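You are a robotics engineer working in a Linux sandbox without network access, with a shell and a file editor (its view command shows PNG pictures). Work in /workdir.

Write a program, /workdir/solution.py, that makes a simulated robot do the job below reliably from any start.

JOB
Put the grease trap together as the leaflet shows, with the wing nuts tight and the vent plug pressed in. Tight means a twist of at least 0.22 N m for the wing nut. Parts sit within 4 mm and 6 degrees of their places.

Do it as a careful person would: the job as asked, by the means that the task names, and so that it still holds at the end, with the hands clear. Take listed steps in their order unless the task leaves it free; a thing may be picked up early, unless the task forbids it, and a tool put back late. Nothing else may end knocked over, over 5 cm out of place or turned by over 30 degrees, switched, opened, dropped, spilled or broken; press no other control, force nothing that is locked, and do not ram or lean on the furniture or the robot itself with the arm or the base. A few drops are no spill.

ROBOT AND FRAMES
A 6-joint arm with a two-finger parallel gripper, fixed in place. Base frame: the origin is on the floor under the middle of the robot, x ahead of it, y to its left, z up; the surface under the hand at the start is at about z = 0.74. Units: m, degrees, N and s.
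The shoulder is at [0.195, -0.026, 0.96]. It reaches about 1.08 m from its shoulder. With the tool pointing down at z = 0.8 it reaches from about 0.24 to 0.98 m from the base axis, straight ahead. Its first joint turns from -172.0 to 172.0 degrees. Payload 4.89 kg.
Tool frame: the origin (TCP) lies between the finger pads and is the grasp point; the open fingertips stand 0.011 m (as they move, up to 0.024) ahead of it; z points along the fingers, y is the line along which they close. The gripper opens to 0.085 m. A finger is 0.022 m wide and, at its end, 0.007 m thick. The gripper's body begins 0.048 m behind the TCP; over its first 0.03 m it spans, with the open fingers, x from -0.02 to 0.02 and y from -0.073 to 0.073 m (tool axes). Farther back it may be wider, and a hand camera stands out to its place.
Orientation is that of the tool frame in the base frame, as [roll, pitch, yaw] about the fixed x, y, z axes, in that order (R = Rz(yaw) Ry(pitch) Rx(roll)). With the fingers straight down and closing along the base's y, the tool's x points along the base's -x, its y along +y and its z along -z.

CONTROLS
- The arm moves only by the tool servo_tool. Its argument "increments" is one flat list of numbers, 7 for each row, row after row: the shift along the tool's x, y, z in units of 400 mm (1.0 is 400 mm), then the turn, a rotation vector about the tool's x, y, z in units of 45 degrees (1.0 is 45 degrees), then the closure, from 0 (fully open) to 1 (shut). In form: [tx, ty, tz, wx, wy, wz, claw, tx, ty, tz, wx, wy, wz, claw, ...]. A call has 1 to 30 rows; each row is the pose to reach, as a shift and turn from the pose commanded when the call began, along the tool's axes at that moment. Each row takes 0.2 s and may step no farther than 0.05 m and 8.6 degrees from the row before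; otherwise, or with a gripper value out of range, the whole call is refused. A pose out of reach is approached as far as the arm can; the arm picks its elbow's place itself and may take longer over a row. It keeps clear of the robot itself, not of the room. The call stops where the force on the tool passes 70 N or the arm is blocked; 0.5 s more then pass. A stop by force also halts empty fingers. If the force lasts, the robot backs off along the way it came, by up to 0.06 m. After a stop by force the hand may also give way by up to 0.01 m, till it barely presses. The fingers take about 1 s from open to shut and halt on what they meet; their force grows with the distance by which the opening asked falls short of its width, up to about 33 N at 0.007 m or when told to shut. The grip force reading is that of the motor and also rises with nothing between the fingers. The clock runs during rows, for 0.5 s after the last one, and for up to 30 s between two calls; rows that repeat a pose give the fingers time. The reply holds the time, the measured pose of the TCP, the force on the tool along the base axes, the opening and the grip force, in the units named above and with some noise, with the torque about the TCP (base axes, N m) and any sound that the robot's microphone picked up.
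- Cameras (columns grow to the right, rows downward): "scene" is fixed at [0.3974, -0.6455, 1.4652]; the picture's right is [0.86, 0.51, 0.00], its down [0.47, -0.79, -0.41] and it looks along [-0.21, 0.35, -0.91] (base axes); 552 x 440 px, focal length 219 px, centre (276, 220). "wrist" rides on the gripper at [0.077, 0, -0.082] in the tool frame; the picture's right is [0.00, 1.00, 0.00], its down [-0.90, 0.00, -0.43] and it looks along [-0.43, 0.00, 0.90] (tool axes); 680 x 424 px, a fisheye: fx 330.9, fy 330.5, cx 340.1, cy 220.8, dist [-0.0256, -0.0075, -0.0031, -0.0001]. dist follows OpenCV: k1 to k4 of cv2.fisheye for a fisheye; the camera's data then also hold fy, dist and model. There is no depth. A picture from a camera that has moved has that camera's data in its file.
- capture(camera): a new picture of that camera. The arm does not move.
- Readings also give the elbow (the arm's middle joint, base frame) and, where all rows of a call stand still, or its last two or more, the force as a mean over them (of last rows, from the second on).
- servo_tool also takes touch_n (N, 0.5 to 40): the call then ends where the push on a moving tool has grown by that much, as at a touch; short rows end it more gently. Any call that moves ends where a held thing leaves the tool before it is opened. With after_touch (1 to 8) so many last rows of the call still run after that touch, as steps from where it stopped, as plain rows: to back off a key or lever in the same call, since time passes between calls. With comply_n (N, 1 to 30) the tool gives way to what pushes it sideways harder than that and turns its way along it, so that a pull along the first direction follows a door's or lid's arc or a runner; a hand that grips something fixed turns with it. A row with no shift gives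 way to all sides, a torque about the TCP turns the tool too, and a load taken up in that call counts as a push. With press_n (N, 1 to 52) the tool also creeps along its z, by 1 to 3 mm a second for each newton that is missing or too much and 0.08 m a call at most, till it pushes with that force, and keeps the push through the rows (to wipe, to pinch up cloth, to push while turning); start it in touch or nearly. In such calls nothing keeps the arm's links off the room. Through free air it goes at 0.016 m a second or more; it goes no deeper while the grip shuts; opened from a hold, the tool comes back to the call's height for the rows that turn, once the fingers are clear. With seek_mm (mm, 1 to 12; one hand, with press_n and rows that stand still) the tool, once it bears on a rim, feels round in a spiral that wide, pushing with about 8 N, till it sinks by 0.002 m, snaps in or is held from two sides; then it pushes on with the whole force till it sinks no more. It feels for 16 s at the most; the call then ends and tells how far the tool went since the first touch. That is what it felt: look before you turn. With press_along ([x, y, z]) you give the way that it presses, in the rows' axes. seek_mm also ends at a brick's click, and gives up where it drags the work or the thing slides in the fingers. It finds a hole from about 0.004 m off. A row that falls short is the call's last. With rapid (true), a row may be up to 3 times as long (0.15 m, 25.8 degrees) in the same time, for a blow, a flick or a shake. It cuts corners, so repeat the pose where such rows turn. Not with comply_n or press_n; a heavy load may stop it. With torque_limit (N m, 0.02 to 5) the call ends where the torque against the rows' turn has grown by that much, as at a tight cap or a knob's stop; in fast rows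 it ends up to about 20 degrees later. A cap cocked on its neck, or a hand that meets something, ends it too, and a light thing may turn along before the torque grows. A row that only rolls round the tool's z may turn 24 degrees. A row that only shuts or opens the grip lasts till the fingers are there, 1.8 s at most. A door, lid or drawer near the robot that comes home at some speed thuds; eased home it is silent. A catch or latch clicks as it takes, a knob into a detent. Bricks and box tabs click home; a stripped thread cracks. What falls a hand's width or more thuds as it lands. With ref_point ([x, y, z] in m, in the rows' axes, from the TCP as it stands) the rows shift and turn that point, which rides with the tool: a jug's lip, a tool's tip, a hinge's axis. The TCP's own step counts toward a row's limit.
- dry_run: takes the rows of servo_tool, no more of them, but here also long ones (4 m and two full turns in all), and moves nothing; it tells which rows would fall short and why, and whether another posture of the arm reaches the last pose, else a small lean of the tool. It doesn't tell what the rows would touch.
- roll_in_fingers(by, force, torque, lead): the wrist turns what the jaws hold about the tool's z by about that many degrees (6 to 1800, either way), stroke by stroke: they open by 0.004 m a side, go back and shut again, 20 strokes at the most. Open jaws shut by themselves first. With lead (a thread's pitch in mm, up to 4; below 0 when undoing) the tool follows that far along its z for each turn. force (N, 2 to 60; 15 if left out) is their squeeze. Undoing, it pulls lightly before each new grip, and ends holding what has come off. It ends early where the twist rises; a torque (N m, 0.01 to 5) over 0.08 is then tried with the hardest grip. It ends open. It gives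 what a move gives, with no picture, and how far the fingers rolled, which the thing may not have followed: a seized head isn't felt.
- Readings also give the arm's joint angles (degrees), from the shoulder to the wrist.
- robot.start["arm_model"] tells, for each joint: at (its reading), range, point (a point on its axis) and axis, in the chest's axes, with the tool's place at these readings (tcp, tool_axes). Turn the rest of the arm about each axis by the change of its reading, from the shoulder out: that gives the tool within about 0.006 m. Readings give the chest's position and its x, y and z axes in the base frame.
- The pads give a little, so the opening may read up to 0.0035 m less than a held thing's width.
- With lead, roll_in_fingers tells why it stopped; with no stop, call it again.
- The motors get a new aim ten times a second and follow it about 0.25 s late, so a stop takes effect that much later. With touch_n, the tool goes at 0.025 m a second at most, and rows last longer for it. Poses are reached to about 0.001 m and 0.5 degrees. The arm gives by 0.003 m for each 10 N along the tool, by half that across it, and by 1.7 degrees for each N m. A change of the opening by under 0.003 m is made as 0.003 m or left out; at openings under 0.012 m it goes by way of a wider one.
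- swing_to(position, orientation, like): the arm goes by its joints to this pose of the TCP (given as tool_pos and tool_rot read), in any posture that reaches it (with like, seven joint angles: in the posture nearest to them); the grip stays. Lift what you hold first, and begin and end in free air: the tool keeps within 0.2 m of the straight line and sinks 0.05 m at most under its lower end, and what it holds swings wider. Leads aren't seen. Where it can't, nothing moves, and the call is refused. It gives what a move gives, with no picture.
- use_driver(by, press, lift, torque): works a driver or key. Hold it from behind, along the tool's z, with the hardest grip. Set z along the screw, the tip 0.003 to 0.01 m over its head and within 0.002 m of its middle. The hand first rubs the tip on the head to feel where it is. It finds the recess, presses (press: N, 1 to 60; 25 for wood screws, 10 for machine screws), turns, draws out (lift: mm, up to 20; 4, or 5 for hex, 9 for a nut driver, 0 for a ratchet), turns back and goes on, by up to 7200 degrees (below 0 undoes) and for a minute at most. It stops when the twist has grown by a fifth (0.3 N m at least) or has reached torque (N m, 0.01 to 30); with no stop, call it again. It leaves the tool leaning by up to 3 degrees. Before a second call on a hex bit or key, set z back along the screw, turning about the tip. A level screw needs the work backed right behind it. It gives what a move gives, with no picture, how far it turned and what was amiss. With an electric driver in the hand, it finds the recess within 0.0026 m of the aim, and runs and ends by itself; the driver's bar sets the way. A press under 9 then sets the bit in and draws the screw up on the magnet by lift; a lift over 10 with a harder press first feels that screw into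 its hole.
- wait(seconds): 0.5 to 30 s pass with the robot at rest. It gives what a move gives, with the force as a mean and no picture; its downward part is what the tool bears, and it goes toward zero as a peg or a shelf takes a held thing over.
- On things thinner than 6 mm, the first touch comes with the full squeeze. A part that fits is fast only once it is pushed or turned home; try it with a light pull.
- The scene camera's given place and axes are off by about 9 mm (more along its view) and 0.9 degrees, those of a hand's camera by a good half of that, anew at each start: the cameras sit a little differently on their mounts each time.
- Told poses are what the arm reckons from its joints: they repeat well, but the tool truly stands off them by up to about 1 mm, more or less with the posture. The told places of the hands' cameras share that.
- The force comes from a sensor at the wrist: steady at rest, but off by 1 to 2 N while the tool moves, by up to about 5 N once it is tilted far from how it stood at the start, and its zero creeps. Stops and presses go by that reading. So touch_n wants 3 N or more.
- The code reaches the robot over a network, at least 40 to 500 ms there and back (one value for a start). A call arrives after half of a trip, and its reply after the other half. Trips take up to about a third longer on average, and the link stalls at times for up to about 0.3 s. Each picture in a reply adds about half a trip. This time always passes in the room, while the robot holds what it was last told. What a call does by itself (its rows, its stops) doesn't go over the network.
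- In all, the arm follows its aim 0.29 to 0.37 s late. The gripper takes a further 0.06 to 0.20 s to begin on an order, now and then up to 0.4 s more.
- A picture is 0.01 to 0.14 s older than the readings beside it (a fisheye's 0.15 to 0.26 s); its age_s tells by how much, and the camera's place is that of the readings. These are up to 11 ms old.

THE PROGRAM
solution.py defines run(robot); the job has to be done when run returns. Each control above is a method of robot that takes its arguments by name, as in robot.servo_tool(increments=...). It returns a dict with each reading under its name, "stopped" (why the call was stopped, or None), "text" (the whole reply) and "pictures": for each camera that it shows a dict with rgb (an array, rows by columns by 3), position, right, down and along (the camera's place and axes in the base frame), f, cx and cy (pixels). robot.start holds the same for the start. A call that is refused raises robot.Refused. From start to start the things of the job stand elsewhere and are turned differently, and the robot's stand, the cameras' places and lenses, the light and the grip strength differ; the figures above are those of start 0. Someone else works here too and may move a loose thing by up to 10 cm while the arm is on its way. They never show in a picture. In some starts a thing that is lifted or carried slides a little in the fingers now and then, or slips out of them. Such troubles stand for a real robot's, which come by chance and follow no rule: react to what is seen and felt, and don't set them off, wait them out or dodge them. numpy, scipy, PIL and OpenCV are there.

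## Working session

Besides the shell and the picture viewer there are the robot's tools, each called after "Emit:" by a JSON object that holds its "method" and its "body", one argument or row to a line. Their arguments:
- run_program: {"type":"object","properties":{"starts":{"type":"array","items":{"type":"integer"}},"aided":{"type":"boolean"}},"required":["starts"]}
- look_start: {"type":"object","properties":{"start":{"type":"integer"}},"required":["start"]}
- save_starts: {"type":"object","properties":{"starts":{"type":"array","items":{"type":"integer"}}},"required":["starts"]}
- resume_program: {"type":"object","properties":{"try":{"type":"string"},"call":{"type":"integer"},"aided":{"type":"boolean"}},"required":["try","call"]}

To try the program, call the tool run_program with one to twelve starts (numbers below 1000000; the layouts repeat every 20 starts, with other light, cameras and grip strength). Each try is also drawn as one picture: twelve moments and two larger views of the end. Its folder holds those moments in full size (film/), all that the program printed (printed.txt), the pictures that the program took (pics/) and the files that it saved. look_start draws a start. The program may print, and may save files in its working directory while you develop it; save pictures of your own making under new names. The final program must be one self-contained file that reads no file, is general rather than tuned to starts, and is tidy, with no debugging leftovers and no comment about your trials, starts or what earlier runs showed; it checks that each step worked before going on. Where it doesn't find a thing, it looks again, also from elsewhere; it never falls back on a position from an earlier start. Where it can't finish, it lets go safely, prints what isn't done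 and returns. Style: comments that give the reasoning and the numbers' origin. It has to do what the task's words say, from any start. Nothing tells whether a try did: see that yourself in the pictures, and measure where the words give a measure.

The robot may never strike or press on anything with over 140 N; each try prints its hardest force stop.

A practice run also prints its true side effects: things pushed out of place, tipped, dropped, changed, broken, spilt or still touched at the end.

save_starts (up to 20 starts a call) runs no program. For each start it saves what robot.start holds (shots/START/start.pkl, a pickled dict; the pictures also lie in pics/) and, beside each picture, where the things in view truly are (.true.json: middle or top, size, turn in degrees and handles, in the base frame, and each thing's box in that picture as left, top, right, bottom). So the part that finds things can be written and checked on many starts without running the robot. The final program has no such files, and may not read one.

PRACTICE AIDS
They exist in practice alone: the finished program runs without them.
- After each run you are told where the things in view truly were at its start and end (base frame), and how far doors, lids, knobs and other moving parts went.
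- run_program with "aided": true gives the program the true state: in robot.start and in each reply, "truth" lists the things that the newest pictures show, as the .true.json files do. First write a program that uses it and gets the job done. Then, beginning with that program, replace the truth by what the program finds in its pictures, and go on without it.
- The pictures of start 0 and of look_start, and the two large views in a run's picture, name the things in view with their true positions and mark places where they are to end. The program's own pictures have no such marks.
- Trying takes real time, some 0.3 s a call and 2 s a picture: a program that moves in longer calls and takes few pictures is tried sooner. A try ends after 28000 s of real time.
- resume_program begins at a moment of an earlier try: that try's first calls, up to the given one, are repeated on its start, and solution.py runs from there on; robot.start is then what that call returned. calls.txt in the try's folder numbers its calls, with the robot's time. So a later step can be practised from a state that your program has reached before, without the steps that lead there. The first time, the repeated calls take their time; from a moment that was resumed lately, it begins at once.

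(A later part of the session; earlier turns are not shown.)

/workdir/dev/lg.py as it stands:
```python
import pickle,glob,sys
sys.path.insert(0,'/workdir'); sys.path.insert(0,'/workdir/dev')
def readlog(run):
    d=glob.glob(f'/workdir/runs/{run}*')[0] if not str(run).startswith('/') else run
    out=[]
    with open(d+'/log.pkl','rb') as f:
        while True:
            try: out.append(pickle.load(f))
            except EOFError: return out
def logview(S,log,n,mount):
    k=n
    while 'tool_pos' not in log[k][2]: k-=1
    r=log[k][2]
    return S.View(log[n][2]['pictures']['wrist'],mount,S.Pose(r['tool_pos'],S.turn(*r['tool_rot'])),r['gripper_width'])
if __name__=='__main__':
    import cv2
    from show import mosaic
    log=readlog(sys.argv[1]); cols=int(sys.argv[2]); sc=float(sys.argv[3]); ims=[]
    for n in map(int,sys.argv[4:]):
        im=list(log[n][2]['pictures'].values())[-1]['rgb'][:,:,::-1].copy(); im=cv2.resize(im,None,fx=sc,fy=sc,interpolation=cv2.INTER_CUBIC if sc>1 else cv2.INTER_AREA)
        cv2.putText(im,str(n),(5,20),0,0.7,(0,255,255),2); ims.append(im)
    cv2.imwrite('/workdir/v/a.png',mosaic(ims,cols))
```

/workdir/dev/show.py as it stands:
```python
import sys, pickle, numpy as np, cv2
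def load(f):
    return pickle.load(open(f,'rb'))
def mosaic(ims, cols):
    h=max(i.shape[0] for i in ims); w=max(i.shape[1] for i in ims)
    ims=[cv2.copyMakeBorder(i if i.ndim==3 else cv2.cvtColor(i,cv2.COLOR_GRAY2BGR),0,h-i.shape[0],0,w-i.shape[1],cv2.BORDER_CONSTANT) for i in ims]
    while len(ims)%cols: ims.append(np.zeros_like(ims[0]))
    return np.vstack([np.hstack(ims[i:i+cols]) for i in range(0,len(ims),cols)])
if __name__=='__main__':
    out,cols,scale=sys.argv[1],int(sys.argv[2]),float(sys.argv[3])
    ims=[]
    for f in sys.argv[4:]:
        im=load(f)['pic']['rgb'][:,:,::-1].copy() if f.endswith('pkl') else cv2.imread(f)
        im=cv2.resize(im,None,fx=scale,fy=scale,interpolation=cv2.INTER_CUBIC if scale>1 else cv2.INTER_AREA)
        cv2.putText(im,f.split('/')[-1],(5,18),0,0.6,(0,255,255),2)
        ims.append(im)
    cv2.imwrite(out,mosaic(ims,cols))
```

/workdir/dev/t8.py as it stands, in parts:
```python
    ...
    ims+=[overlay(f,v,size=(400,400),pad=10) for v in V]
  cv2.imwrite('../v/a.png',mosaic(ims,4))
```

```bash
cd /workdir; R=$(ls -d runs/*/ | tail -1); echo $R; cut -c1-170 $R/printed.txt; grep -v "^#" $R/calls.log | sed -n '8,24p' | cut -c1-400
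```

```text
runs/006_start10/
4 nut [554.6 235.1 755.9 | 0.00 0.00 -88.53] 0.748792270531401 207
8 held [-0.1 -0.1 16.4 | -180.00 -0.10 -0.57] [-1.0 0.5 17.6 | 179.64 0.88 -0.30] 0.6986301369863014 73
13 above foot [138.5  47.7  22.3] j6 -165.2 F [ 0.1  0.5 -0.3] M [-0.08, 0.03, 0.0]
14 touch foot [138.3  47.5  18.2] j6 -165.2 F [ 0.2  0.3 -0.8] M [-0.03, 0.03, 0.0]
16 turned foot [138.6  47.3  10.8] j6 -55.1 F [1.1 0.7 2.7] M [-0.02, 0.01, 0.05]
17 turned foot [138.2  46.3  10.3] j6 55.3 F [-0.4 -2.1  4.8] M [-0.21, 0.07, 0.05]
18 turned foot [137.5  47.1  10.1] j6 165.6 F [-0.2 -2.3  3.3] M [-0.03, 0.01, 0.03]
22 regrip foot [138.3  47.    9.1] j6 -14.9 F [-0.06 -0.82  0.2 ] M [-0.07, -0.07, -0.01]
23 turned foot [137.7  47.3   8.6] j6 165.0 F [ 0.3 -3.1  2.1] M [-0.06, 0.1, 0.03]
27 regrip foot [138.3  47.1   7.3] j6 -15.0 F [ 0.21 -0.32 -0.11] M [-0.13, -0.01, 0.0]
28 turned foot [137.8  47.2   6.9] j6 165.2 F [ 0.1 -3.   2.1] M [-0.12, 0.05, 0.04]
31 regrip foot [138.9  47.1   5.8] j6 -14.9 F [-0.08 -0.57 -0.06] M [-0.1, -0.01, 0.01]
32 turned foot [137.2  47.4   5.1] j6 165.1 F [-1.2 -2.9  3.3] M [-0.05, 0.07, 0.01]
35 regrip foot [138.2  47.1   4.2] j6 -14.8 F [ 0.   -0.75 -0.31] M [-0.15, -0.04, 0.0]
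36 turned foot [138.   47.3   3.7] j6 165.2 F [-1.4 -3.1  3. ] M [-0.09, -0.07, 0.03]
39 regrip foot [138.5  47.    3. ] j6 -14.8 F [ 0.2  -0.6  -0.09] M [-0.13, 0.0, 0.0]
40 turned foot [137.8  47.1   2.5] j6 165.2 F [-0.1 -2.5  2.8] M [-0.08, 0.16, 0.02]
44 regrip foot [138.1  46.9   1.5] j6 -14.8 F [ 0.36 -0.62  0.13] M [-0.17, 0.03, -0.01]
45 turned foot [137.7  47.3   0.8] j6 165.3 F [-0.3 -2.6  3.2] M [-0.08, 0.03, 0.06]
48 regrip foot [138.4  47.1   0.9] j6 -15.0 F [ 0.32 -0.56  1.69] M [-0.17, 0.0, -0.02]
49 turned foot [138.4  47.    0.9] j6 1.0 F [ 0.7  0.5 -0.2] M [-0.14, 0.01, -0.05]
50 [{'name': 'wing nut', 'centre': [0.485, 0.188, 0.754], 'size': [0.036, 0.013, 0.021], 'yaw': -160.0, 'tilt': 0, 'foot_top_z': [0.744, 0.765]}, {'name': 'wing nut', 'ce
8 capture {'camera': 'wrist'} 
9 t334.9 r17  p[0.6849, 0.0753, 0.9169] [180.0, 0.1, -20.5] F[0.4, 0.6, 0.5] M[-0.09, 0.07, 0.02] w0.0132 g27.5 j-165.0 
10 capture {'camera': 'wrist'} 
11 t336.6 r2  p[0.685, 0.0754, 0.9017] [180.0, 0.2, -20.3] F[-0.3, 0.8, 0.2] M[-0.12, -0.02, 0.01] w0.0132 g27.5 j-165.1 
12 t337.9 r2  p[0.6862, 0.0744, 0.9027] [180.0, 0.2, -20.3] F[0.1, 0.5, -0.3] M[-0.08, 0.03, 0.0] w0.0132 g27.8 j-165.2 
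13 capture {'camera': 'wrist'} 
14 t339.7 r1 {'touch_n': 5} p[0.686, 0.0742, 0.8986] [180.0, 0.2, -20.3] F[0.2, 0.3, -0.8] M[-0.03, 0.03, 0.0] w0.0132 g27.9 j-165.2 stopped in row 1: the force on the tool changed by as much as was asked; the commanded pose now lies on the row's line, as far along as the tool got
15 capture {'camera': 'wrist'} 
16 t342.2 r5 {'press_n': 4, 'torque_limit': 0.15} p[0.6859, 0.0742, 0.8912] [-179.9, 0.2, -130.4] F[1.1, 0.7, 2.7] M[-0.02, 0.01, 0.05] w0.0132 g28.4 j-55.1 
17 t344.2 r5 {'press_n': 4, 'torque_limit': 0.15} p[0.6859, 0.0735, 0.8907] [-180.0, 0.3, 119.2] F[-0.4, -2.1, 4.8] M[-0.21, 0.07, 0.05] w0.0132 g27.7 j55.3 
18 t346.3 r5 {'press_n': 4, 'torque_limit': 0.15} p[0.6852, 0.0739, 0.8905] [179.7, 0.0, 9.0] F[-0.2, -2.3, 3.3] M[-0.03, 0.01, 0.03] w0.0132 g27.4 j165.6 
19 capture {'camera': 'wrist'} 
20 t348.6 r2  p[0.6851, 0.0751, 0.8896] [179.7, 0.0, 9.4] F[0.15, 0.19, 0.32] M[-0.09, -0.01, 0.0] w0.0467 g0.1 j165.3 
21 t351.1 r8  p[0.6856, 0.0748, 0.8894] [179.9, 0.1, -170.5] F[-0.3, 0.8, 0.4] M[-0.1, -0.03, 0.01] w0.0467 g0.0 j-15.0 
22 t353.0 r2  p[0.6857, 0.074, 0.8895] [-180.0, 0.1, -170.6] F[-0.06, -0.82, 0.2] M[-0.07, -0.07, -0.01] w0.0132 g27.9 j-14.9 
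23 t355.8 r8 {'press_n': 3, 'torque_limit': 0.15} p[0.6855, 0.0741, 0.889] [179.8, 0.2, 9.6] F[0.3, -3.1, 2.1] M[-0.06, 0.1, 0.03] w0.0132 g27.8 j165.0 
24 capture {'camera': 'wrist'} 
```

```bash
cd /workdir; R=runs/006_start10; grep -v "^#" $R/calls.log | tail -8 | cut -c1-400; cat > dev/t9.py <<'EOF'
from lg import *
import cv2, numpy as np
from show import mosaic
log=readlog('006'); ims=[]
for n in [4,8,13,15,19,24,41,50]:
    im=log[n][2]['pictures']['wrist']['rgb'][150:350,220:460,::-1]; im=(255*(im/255.)**0.7).astype(np.uint8)
    im=cv2.resize(im,None,fx=1.9,fy=1.9,interpolation=cv2.INTER_CUBIC); cv2.putText(im,str(n),(5,20),0,0.7,(0,255,255),2); ims.append(im)
cv2.imwrite('../v/a.png',mosaic(ims,4))
for n,(nm,kw,d) in enumerate(log):
    if nm=='capture': print(n,[(t['centre'],t['yaw'],t['foot_top_z'],t['tilt']) for t in d['truth'] if ('nut' in t['name'] and t['centre'][2]>0.8) or 'lid' in t['name']])
EOF
cd dev; python3 t9.py
```

```text
43 t399.1 r8  p[0.6854, 0.0749, 0.8817] [-179.8, 0.1, -170.5] F[0.2, 0.9, 0.0] M[-0.12, 0.03, 0.01] w0.0464 g0.0 j-14.8 
44 t401.2 r2  p[0.6855, 0.074, 0.8819] [-179.7, 0.1, -170.6] F[0.36, -0.62, 0.13] M[-0.17, 0.03, -0.01] w0.0132 g27.8 j-14.8 
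45 t403.9 r8 {'press_n': 3, 'torque_limit': 0.15} p[0.6855, 0.0741, 0.8812] [179.9, 0.1, 9.2] F[-0.3, -2.6, 3.2] M[-0.08, 0.03, 0.06] w0.0132 g28.6 j165.3 
46 t406.3 r2  p[0.6855, 0.0741, 0.8812] [179.8, 0.0, 9.0] F[0.04, 0.6, 0.38] M[-0.1, -0.05, 0.01] w0.0464 g0.0 j165.5 
47 t408.7 r8  p[0.6857, 0.075, 0.8802] [-179.9, -0.1, -170.4] F[0.3, 1.1, -0.1] M[-0.14, 0.05, 0.0] w0.0464 g0.1 j-15.0 
48 t410.8 r2  p[0.6858, 0.0742, 0.8813] [-179.8, 0.0, -170.5] F[0.32, -0.56, 1.69] M[-0.17, 0.0, -0.02] w0.0132 g27.9 j-15.0 
49 t412.1 r8 {'press_n': 3, 'torque_limit': 0.15} p[0.6859, 0.074, 0.8813] [-180.0, 0.0, 173.4] F[0.7, 0.5, -0.2] M[-0.14, 0.01, -0.05] w0.0132 g27.3 j1.0 stopped in row 3: the torque grew by the amount asked; the commanded pose is now the measured one
50 capture {'camera': 'wrist'} 
2 [([0.557, 0.006, 0.871], 9.0, [0.854, 0.888], 0)]
4 [([0.557, 0.006, 0.871], 9.0, [0.854, 0.888], 0)]
8 [([0.557, 0.006, 0.871], 9.0, [0.854, 0.888], 0)]
10 [([0.557, 0.006, 0.871], 9.0, [0.854, 0.888], 0), ([0.685, 0.075, 0.899], -20.0, [0.888, 0.91], 0)]
13 [([0.557, 0.006, 0.871], 9.0, [0.854, 0.888], 0), ([0.687, 0.074, 0.885], -20.0, [0.874, 0.896], 0)]
15 [([0.557, 0.006, 0.871], 9.0, [0.854, 0.888], 0), ([0.686, 0.074, 0.881], -20.0, [0.87, 0.891], 0)]
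19 [([0.557, 0.007, 0.871], 9.0, [0.854, 0.888], 0), ([0.686, 0.074, 0.873], 10.0, [0.862, 0.883], 0)]
24 [([0.557, 0.007, 0.871], 9.0, [0.854, 0.888], 0), ([0.686, 0.074, 0.872], -170.0, [0.862, 0.883], 0)]
41 [([0.557, 0.007, 0.871], 9.0, [0.854, 0.888], 0), ([0.686, 0.074, 0.87], -169.0, [0.86, 0.881], 0)]
50 [([0.558, 0.006, 0.871], 8.0, [0.854, 0.888], 0), ([0.686, 0.074, 0.87], -5.0, [0.859, 0.88], 0)]
```

View /workdir/v/a.png

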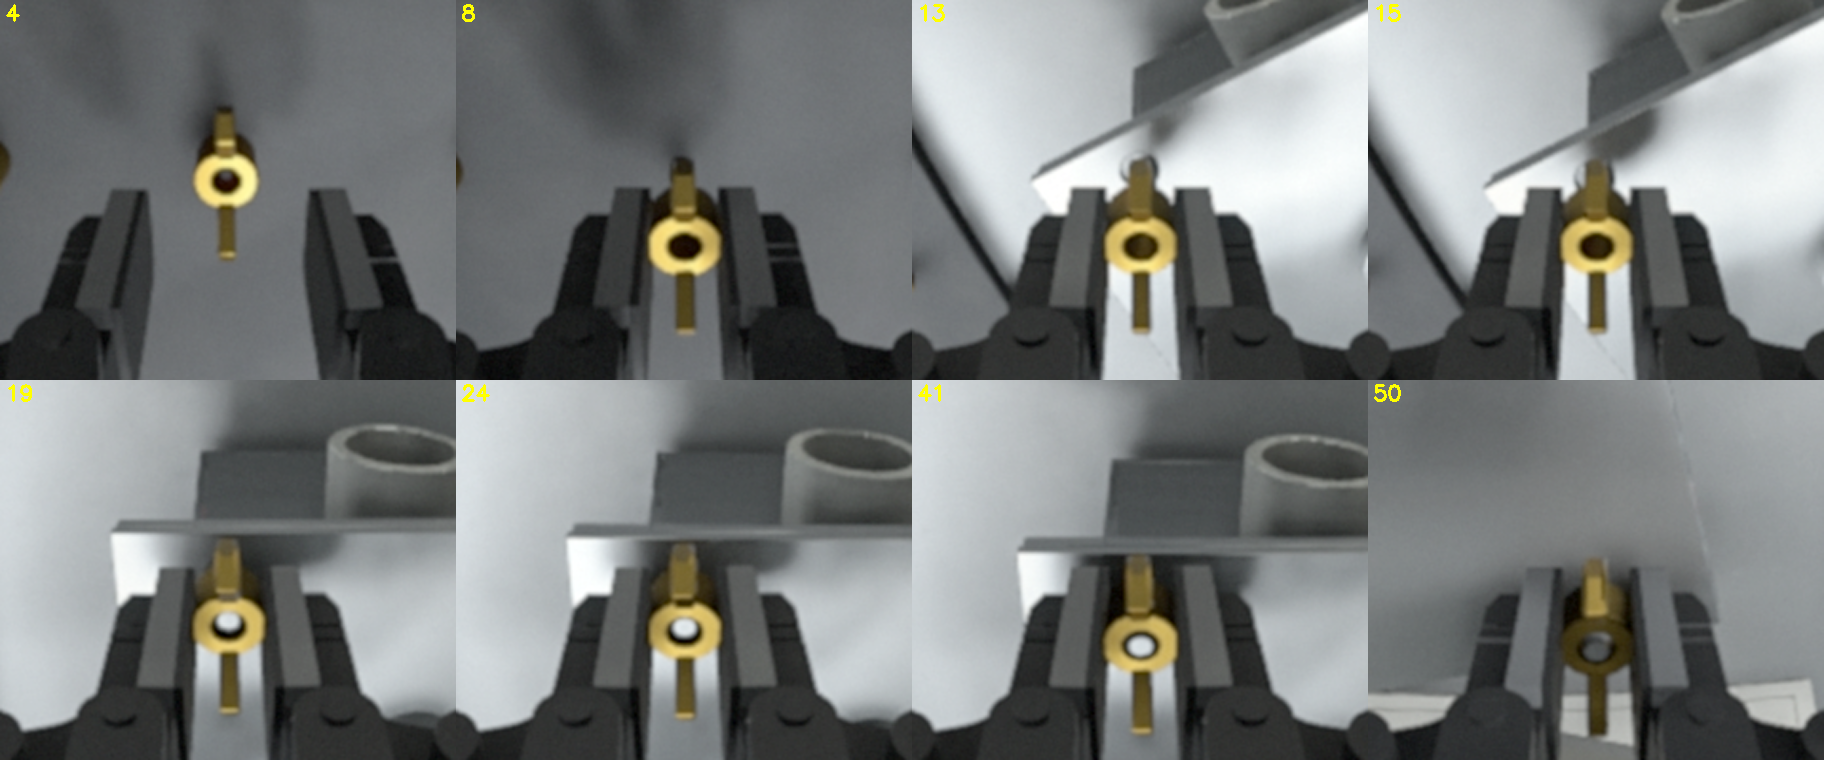

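```bash
cd /workdir; ls; ls dev runs; wc -l dev/*.py; cat dev/p1_geom.py
```

```text
__pycache__
dev
pics
runs
shots
solution.py
start0
v
dev:
G10.pkl
dbg.py
e1.py
e2.py
e3.py
e4.py
explib.py
lg.py
ov.py
p1_geom.py
p2_view.py
p3_things.py
p4_arm.py
show.py
t1.py
t2.py
t3.py
t4.py
t5.py
t6.py
t7.py
t8.py
t9.py
vis.py

runs:
002_start15
003_start10
004_start10
005_start10
006_start10
   29 dev/dbg.py
   27 dev/e1.py
   36 dev/e2.py
   78 dev/e3.py
   43 dev/e4.py
   41 dev/explib.py
   22 dev/lg.py
   18 dev/ov.py
  167 dev/p1_geom.py
  191 dev/p2_view.py
   67 dev/p3_things.py
   92 dev/p4_arm.py
   17 dev/show.py
    8 dev/t1.py
    6 dev/t2.py
   34 dev/t3.py
   14 dev/t4.py
   17 dev/t5.py
   42 dev/t6.py
   10 dev/t7.py
   16 dev/t8.py
   10 dev/t9.py
   87 dev/vis.py
 1072 total
import cv2
import numpy as np
from scipy.ndimage import map_coordinates
from scipy.spatial.transform import Rotation

MM = 0.001
UP = np.array([0.0, 0.0, 1.0])


# ----------------------------------------------------------------------------------------------
# Poses and shapes
# ----------------------------------------------------------------------------------------------

def turn(x=0.0, y=0.0, z=0.0):
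    """Rotation matrix from degrees about the fixed x, y and z axes, in that order."""
    return Rotation.from_euler("xyz", [x, y, z], degrees=True).as_matrix()


def spin(vector):
    """Rotation matrix from a rotation vector in radians."""
    return cv2.Rodrigues(np.asarray(vector, float))[0]


def spin_of(matrix):
    return Rotation.from_matrix(matrix).as_rotvec()


def wrap(angle, period=360.0):
    return (angle + period / 2) % period - period / 2


def unit(vector):
    return vector / (np.linalg.norm(vector, axis=-1, keepdims=True) + 1e-12)


class Pose:
    """A place and an orientation. a * b chains two poses; pose(points) maps points out of it."""

    def __init__(self, p=(0, 0, 0), R=None):
        self.p = np.array(p, float)
        self.R = np.eye(3) if R is None else np.array(R, float)

    def __call__(self, points):
        return np.asarray(points, float) @ self.R.T + self.p

    def __mul__(self, other):
        return Pose(self(other.p), self.R @ other.R)

    def inverse(self):
        return Pose(-self.p @ self.R, self.R.T)

    def shifted(self, by):
        return Pose(self.p + by, self.R)

    def at_height(self, z):
        return Pose([self.p[0], self.p[1], z], self.R)

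    @property
    def yaw(self):
        return np.degrees(np.arctan2(self.R[1, 0], self.R[0, 0]))

    @property
    def tilt(self):
        return np.degrees(np.arccos(min(1.0, abs(self.R[2, 2]))))


def upright(p, yaw=0.0):
    return Pose(p, turn(z=yaw))


def box(x, y, z):
    """Corners of a box, from (low, high) in mm along each axis."""
    return np.array([(a, b, c) for a in x for b in y for c in z], float) * MM


def drum(radius, z, sides=24):
    """Corners of an upright cylinder, from its radius and (low, high) in mm."""
    a = np.arange(sides) * 2 * np.pi / sides
    return np.array([(radius * np.cos(t), radius * np.sin(t), h) for h in z for t in a]) * MM


class Edges:
    """Points along edges, with their directions. Outlines run counter-clockwise seen from above;
    sign is +1 where the outside is the brighter side, -1 where it is darker, 0 where it may be either."""

    def __init__(self, points, along, sign):
        self.points, self.along = np.reshape(points, (-1, 3)), np.reshape(along, (-1, 3))
        self.sign = np.broadcast_to(sign, len(self.points)).astype(float)

    def __add__(self, other):
        return Edges(np.vstack([self.points, other.points]), np.vstack([self.along, other.along]),
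                     np.r_[self.sign, other.sign])

    def where(self, keep):
        return Edges(self.points[keep], self.along[keep], self.sign[keep])


NO_EDGES = Edges([], [], 0)


def line(a, b, sign, step):
    count = max(1, int(round(np.linalg.norm(b - a) / step)))
    share = (np.arange(count) + 0.5) / count
    return Edges(a + share[:, None] * (b - a), np.tile(unit(b - a), (count, 1)), sign)


def rectangle(half_x, half_y, z, sign, step=4):
    corners = np.array([(half_x, -half_y, z), (half_x, half_y, z), (-half_x, half_y, z), (-half_x, -half_y, z)]) * MM
    return sum((line(corners[i - 1], corners[i], sign, step * MM) for i in range(4)), NO_EDGES)


def circle(x, y, z, radius, sign, count=32):
    a = np.arange(count) * 2 * np.pi / count
    points = np.c_[x + radius * np.cos(a), y + radius * np.sin(a), np.full(count, z)] * MM
    return Edges(points, np.c_[-np.sin(a), np.cos(a), 0 * a], sign)


def blocked(eye, points, boxes, margin):
    """Whether the sight line from eye to each point passes through one of the axis-parallel boxes."""
    ray = points - eye
    ray = np.where(np.abs(ray) < 1e-9, 1e-9, ray)
    hit = np.zeros(len(points), bool)
    for corners in boxes:
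        a, b = (corners.min(0) - margin - eye) / ray, (corners.max(0) + margin - eye) / ray
        enter, leave = np.minimum(a, b).max(1), np.maximum(a, b).min(1)
        hit |= (enter < leave) & (enter < 1) & (leave > 0)
    return hit


# ----------------------------------------------------------------------------------------------
# The hand
# ----------------------------------------------------------------------------------------------

FULL_OPENING = 0.085
HAND_CAMERA = np.array([0.077, 0.0, -0.082])       # in the tool frame, from the data sheet
FINGERS_DOWN = np.diag([-1.0, 1.0, -1.0])


def hand_rotation(yaw, pitch=0.0):
    """Fingers down, with the hand camera looking toward yaw; at a pitch of -25 it looks straight down."""
    return turn(z=yaw) @ turn(y=-pitch) @ FINGERS_DOWN


def hand_yaw(R):
    return np.degrees(np.arctan2(-R[0, 1], R[1, 1]))


def finger_reach(opening):
    """How far the fingertips stand ahead of the TCP. They swing on 57 mm links, which gives
    the data sheet's 11 mm when open and 24 mm when shut."""
    return np.sqrt(0.0572 ** 2 - (opening / 2 - 0.0049) ** 2) - 0.0328


def finger_boxes(opening):
    """Pads, finger backs and knuckles as boxes in the tool frame."""
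    y, tip = opening / 2 / MM, finger_reach(opening) / MM
    one = [box((-11, 11), (y, y + 7.5), (tip - 38, tip)),
           box((-8, 8), (y + 7, y + 13), (tip - 38, tip - 16)),
           box((-19, 19), (y - 1, y + 18), (tip - 62, tip - 37)),
           box((-14, 14), (y + 10, y + 33), (tip - 62, tip - 30)),
           box((-20, 20), (min(y - 1, 12), max(y + 33, 65)), (-100, -36 - 0.1 * y))]
    return one + [corners * [1, -1, 1] for corners in one]


# The gripper's round body, the block on its back and the camera with its bracket.
BODY_BOXES = [box((-39, 39), (-39, 39), (-250, -68)), box((-60, -30), (-22, 22), (-120, -70)),
              box((30, 104), (-25, 25), (-125, -66))]
```

```bash
cd /workdir; cat dev/p2_view.py dev/p3_things.py
```

```text
# ----------------------------------------------------------------------------------------------
# Pictures
# ----------------------------------------------------------------------------------------------

# Middle hue and half width of each paint, in degrees, after white balance.
HUES = {"red": (0, 11), "orange": (21, 11), "yellow": (44, 12), "brass": (43, 16), "green": (138, 35),
        "blue": (219, 20)}


class View:
    """One picture with its camera. mount is the hand camera's correction (shift and rotation vector
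    in its own axes); all of that camera's views share the one array."""

    def __init__(self, picture, mount=None, tool=None, opening=FULL_OPENING):
        self.picture, self.tool, self.opening = picture, tool, opening
        self.mount = np.zeros(6) if mount is None else mount
        u, _, vt = np.linalg.svd(np.stack([picture["right"], picture["down"], picture["along"]], 1))
        self.told = Pose(picture["position"], u @ vt)
        self.fisheye = picture.get("model") == "fisheye"
        self.focal = np.array([picture["f"], picture.get("fy", picture["f"])])
        self.centre = np.array([picture["cx"], picture["cy"]]) - 0.5
        self.size = np.array(picture["rgb"].shape[1::-1])
        self.channels = {}

    @property
    def camera(self):
        return self.told * Pose(self.mount[:3], spin(self.mount[3:]))

    def bend(self, angle):
        k, a2 = self.picture["dist"], angle * angle
        return angle * (1 + a2 * (k[0] + a2 * (k[1] + a2 * (k[2] + a2 * k[3]))))

    def project(self, points):
        q = self.camera.inverse()(points)
        if self.fisheye:
            r = np.hypot(q[..., 0], q[..., 1]) + 1e-12
            scale = self.bend(np.minimum(np.arctan2(r, q[..., 2]), 1.5)) / r
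        else:
            scale = 1 / np.maximum(q[..., 2], 1e-3)
        return q[..., :2] * scale[..., None] * self.focal + self.centre

    def rays(self, pixels):
        q = (np.reshape(pixels, (-1, 2)) - self.centre) / self.focal
        if not self.fisheye:
            return unit(np.c_[q, np.ones(len(q))]) @ self.camera.R.T
        r = np.linalg.norm(q, axis=1)
        angle = r.copy()
        for _ in range(6):
            angle += r - self.bend(angle)
        return np.c_[unit(q) * np.sin(angle)[:, None], np.cos(angle)] @ self.camera.R.T

    def on_level(self, pixels, z):
        """Where the pixels' sight lines meet the level z."""
        eye, rays = self.camera.p, self.rays(pixels)
        return eye + rays * ((z - eye[2]) / np.minimum(rays[:, 2], -1e-3))[:, None]

    def shows(self, points, margin=1.5 * MM):
        """Whether points lie in the picture (the fisheye's is a disc) and aren't behind the fingers."""
        pixels = self.project(points)
        inside = ((pixels > 3) & (pixels < self.size - 4)).all(1)
        if self.fisheye:
            inside &= np.linalg.norm(pixels - self.centre, axis=1) < 0.47 * self.size[0]
        if self.tool is not None:
            back = self.tool.inverse()
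            inside &= ~blocked(back(self.camera.p), back(points), finger_boxes(self.opening), margin)
        return inside

    def balanced(self):
        """The picture without its colour cast. Most of the room is grey, so the median tint is the cast."""
        if "rgb" not in self.channels:
            rgb = cv2.GaussianBlur(self.picture["rgb"].astype(np.float32), (0, 0), 0.7)
            mid = rgb[(rgb.min(2) > 35) & (rgb.max(2) < 235)]
            tint = np.median(mid / mid.mean(1, keepdims=True), 0) if len(mid) > 100 else np.ones(3)
            self.channels["rgb"] = (rgb / tint).astype(np.float32)
        return self.channels["rgb"]

    def channel(self, name):
        """The brightness for "grey"; for a paint's name, how strongly each pixel is coloured with it.
        That strength mixes linearly in the blur, so its steepest step lies on the true contour."""
        if name not in self.channels:
            if name == "grey":
                image = cv2.GaussianBlur(self.picture["rgb"].astype(np.float32).mean(2), (0, 0), 0.6)
            else:
                hue, saturation, value = cv2.split(cv2.cvtColor(self.balanced(), cv2.COLOR_RGB2HSV))
                middle, width = HUES[name]
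                near = np.clip((1.5 * width - np.abs(wrap(hue - middle))) / (0.5 * width), 0, 1)
                image = near * saturation * value
            self.channels[name] = image.astype(np.float32)
        return self.channels[name]


def silhouette(view, pose, solids, step):
    """The outer contour of a union of convex solids as the view sees it, in the thing's own frame."""
    eye = pose.inverse()(view.camera.p)
    ahead = unit(np.vstack(solids).mean(0) - eye)
    right = unit(np.cross(ahead, np.eye(3)[np.argmin(np.abs(ahead))]))
    frame = np.stack([right, np.cross(right, ahead)], 1)

    def flat(points):
        return ((points - eye) @ frame / np.maximum((points - eye) @ ahead, 1e-3)[:, None] * 1000).astype(np.float32)

    orders = [cv2.convexHull(flat(s), returnPoints=False)[:, 0] for s in solids]
    hulls = [flat(s)[order] for s, order in zip(solids, orders)]
    contour = NO_EDGES
    for i, (solid, order) in enumerate(zip(solids, orders)):
        edges = sum((line(solid[a], solid[b], -1, step) for a, b in zip(np.roll(order, 1), order)), NO_EDGES)
        for j, hull in enumerate(hulls):
            if j != i:
                edges = edges.where([cv2.pointPolygonTest(hull, (float(u), float(v)), True) < -2
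                                     for u, v in flat(edges.points)])
        contour += edges
    return contour


class Trace:
    """A model's edges in one view, each matched with the steepest step within reach pixels across it."""

    def __init__(self, view, pose, edges, channel, reach):
        self.view = view
        edges = edges.where(view.shows(pose(edges.points)))
        self.edges = edges
        points = pose(edges.points)
        at = view.project(points)
        along = unit(view.project(points + 1e-4 * edges.along @ pose.R.T) - at)
        self.across = np.c_[-along[:, 1], along[:, 0]]
        offsets = np.arange(-reach - 1, reach + 1.01, 0.5)
        grid = (at[:, None, None] + offsets[None, :, None, None] * self.across[:, None, None]
                + np.array([-1, 0, 1])[None, None, :, None] * along[:, None, None])
        profile = map_coordinates(view.channel(channel), [grid[..., 1], grid[..., 0]], order=1, mode="nearest").mean(2)
        slope, offsets = profile[:, 2:] - profile[:, :-2], offsets[1:-1]
        slope = np.where(edges.sign[:, None] == 0, np.abs(slope), slope * edges.sign[:, None])
        peak = np.zeros_like(slope)
        peak[:, 1:-1] = (slope[:, 1:-1] >= slope[:, :-2]) & (slope[:, 1:-1] > slope[:, 2:])
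        # The root and the fall-off let a fair step near the model win over a glaring one farther off.
        merit = peak * np.sqrt(np.maximum(slope, 0)) * (1 - 0.5 * (offsets / (reach + 1)) ** 2)
        k, i = np.clip(merit.argmax(1), 1, len(offsets) - 2), np.arange(len(at))
        before, top, after = slope[i, k - 1], slope[i, k], slope[i, k + 1]
        shift = np.clip(0.25 * (before - after) / np.minimum(before - 2 * top + after, -1e-6), -0.5, 0.5)
        self.found = at + (offsets[k] + shift)[:, None] * self.across
        self.weight = np.clip((top - 2.0) / 4.0, 0, 1) * peak[i, k]      # steps under 2 grey levels are grain

    def misses(self, pose):
        return ((self.view.project(pose(self.edges.points)) - self.found) * self.across).sum(1)


class Fit:
    """A fitted pose. support is the share of the visible edge points that lie on an edge of the picture."""

    def __init__(self, pose, traces, agree):
        self.pose, self.traces = pose, traces
        self.count = sum(len(a) for a in agree)
        self.support = sum(a.sum() for a in agree) / max(self.count, 1)


def fit_edges(views, thing, pose, leeway, reaches, calibrate=False):
    """Moves a thing's model till its edges lie on those in the pictures (robust Gauss-Newton).
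    leeway: how far it may be off along and about its own x, y, z (mm, degrees). reaches: the search
    width in pixels of each round. With calibrate, the hand camera's mount is fitted as well."""
    mount = views[0].mount
    start = mount.copy()
    # The seventh unknown is the blur's bias: it moves every edge toward its dark side by part of a pixel.
    scale = np.r_[np.array(leeway[:3]) * MM, np.radians(leeway[3:]), 0.3]
    if calibrate:
        scale = np.r_[scale, [6 * MM] * 3, [np.radians(0.7)] * 3]      # the data sheet's mount errors
    free = np.flatnonzero(scale)
    x = np.zeros(len(scale))

    def placed(x):
        if calibrate:
            mount[:] = x[7:] * scale[7:] + start
        return pose * Pose(x[:3] * scale[:3], spin(x[3:6] * scale[3:6]))

    def misses(x):
        now = placed(x)
        return np.concatenate([t.misses(now) + t.edges.sign * x[6] * -scale[6] for t in traces])

    for reach in reaches:
        now = placed(x)
        traces = [Trace(view, now, edges, channel, reach) for view in views
                  for edges, channel in thing.outlines(view, now)]
        weight = np.concatenate([t.weight for t in traces])
        for _ in range(4):
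            miss = misses(x)
            slopes = np.stack([(misses(x + 1e-3 * np.eye(len(x))[k]) - miss) / 1e-3 for k in free], 1)
            # Neighbouring points share their errors, so each counts as if it were good to 1 pixel only.
            w = weight / (1 + (miss / max(0.5, reach / 4)) ** 2)
            x[free] -= np.linalg.solve(slopes.T * w @ slopes + np.eye(len(free)), slopes.T * w @ miss + x[free])
    agree = (np.abs(misses(x)) < 1.0) & (weight > 0.2)
    return Fit(placed(x), traces, np.split(agree, np.cumsum([len(t.weight) for t in traces])[:-1]))


# ----------------------------------------------------------------------------------------------
# The kit. Sizes are in mm, measured on the parts; each frame has z up and its origin on the top face.
# ----------------------------------------------------------------------------------------------

TABLE = 0.740
TRAY = TABLE + 4 * MM


class Thing:
    """name; solids: its convex pieces; marks: edges of its top side that show in brightness;
    paint: its colour, if its contour shows by that; period: the turn after which it looks the same."""

    def __init__(self, name, solids, marks=NO_EDGES, paint=None, period=360, step=3):
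        self.name, self.solids, self.marks, self.paint = name, solids, marks, paint
        self.period, self.step = period, step * MM
        self.corners = np.vstack(solids)
        self.height = -self.corners[:, 2].min()

    def outlines(self, view, pose):
        found = [(self.marks, "grey")] if len(self.marks.points) else []
        if self.paint:
            found.append((silhouette(view, pose, self.solids, self.step), self.paint))
        return found


def tube(name, head, bore, head_height, shank, height, paint=None):
    return Thing(name, [drum(head, (-head_height, 0)), drum(shank, (-height, -head_height))],
                 circle(0, 0, 0, head, -1) + circle(0, 0, 0, bore, 1), paint, period=0)


def baffle(colour):
    return Thing(colour + " baffle", [box((-1.5, 1.5), (-53.5, 53.5), (-95, 0))], paint=colour, period=180)


def wing(side):
    outline = [(5, -9), (15.5, -5), (18, 6), (14, 10), (6, 0)]
    return np.array([(side * x, y, z) for x, z in outline for y in (-1.8, 1.8)]) * MM


# The tank's origin is in the middle of the gasket's top, 113 mm over the table; x points to the outlet.
TANK_TOP = TABLE + 113 * MM
RING_Z, FLOOR_Z, STUD_TOP = -33.5, -103.5, 17
STUDS = [(138, 48), (-138, -48), (138, -48), (-138, 48)]      # crosswise, so that the lid is drawn down evenly
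GASKET = rectangle(131, 64, 0, 1)
PIPE_RINGS = circle(-102, 0, RING_Z, 23, -1) + circle(102, 0, RING_Z, 23, -1)
CUP_RING = circle(36, 0, RING_Z, 29.5, -1)
TANK = Thing("tank", [box((-148, 148), (-72, 72), (-4, 2)), box((-128, 128), (-58, 58), (-113, 0))], GASKET)

BLUE, YELLOW, GREEN = baffle("blue"), baffle("yellow"), baffle("green")
BASKET = Thing("basket", [box((-28, 28), (-28, 28), (-90, 0))],
               rectangle(28, 28, 0, -1) + rectangle(26, 26, 0, 1), period=90)
CUP = tube("cup", 27.5, 21.3, 20, 23.5, 65, "orange")
INLET = tube("inlet pipe", 18, 10.6, 24, 13.5, 54)
OUTLET = tube("outlet pipe", 18, 10.6, 24, 13.5, 84)

# The lid's origin is in the middle of its plate; x points to the vent.
VENT_X, VENT_Z, HANDLE_Z = 85, 8, 30
HANDLE = box((-43, 43), (-7, 7), (HANDLE_Z - 10, HANDLE_Z))
LID = Thing("lid", [box((-148, 148), (-72, 72), (-3, 0)), HANDLE],
            sum((circle(x, y, 0, 4.1, 1, 10) for x, y in STUDS),
                rectangle(148, 72, 0, 0, 6) + circle(VENT_X, 0, VENT_Z, 7.1, 1, 24)))

# A nut's origin is on top of its hub, with x along the wings, which rise 10 mm above it.
NUT = Thing("wing nut", [drum(6.5, (-11, 0), 16), wing(1), wing(-1)], circle(0, 0, 0, 3.3, 1, 14), "brass", 180, 1.5)
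PLUG = Thing("vent plug", [drum(12, (-16, 0))], paint="red", period=0)
```

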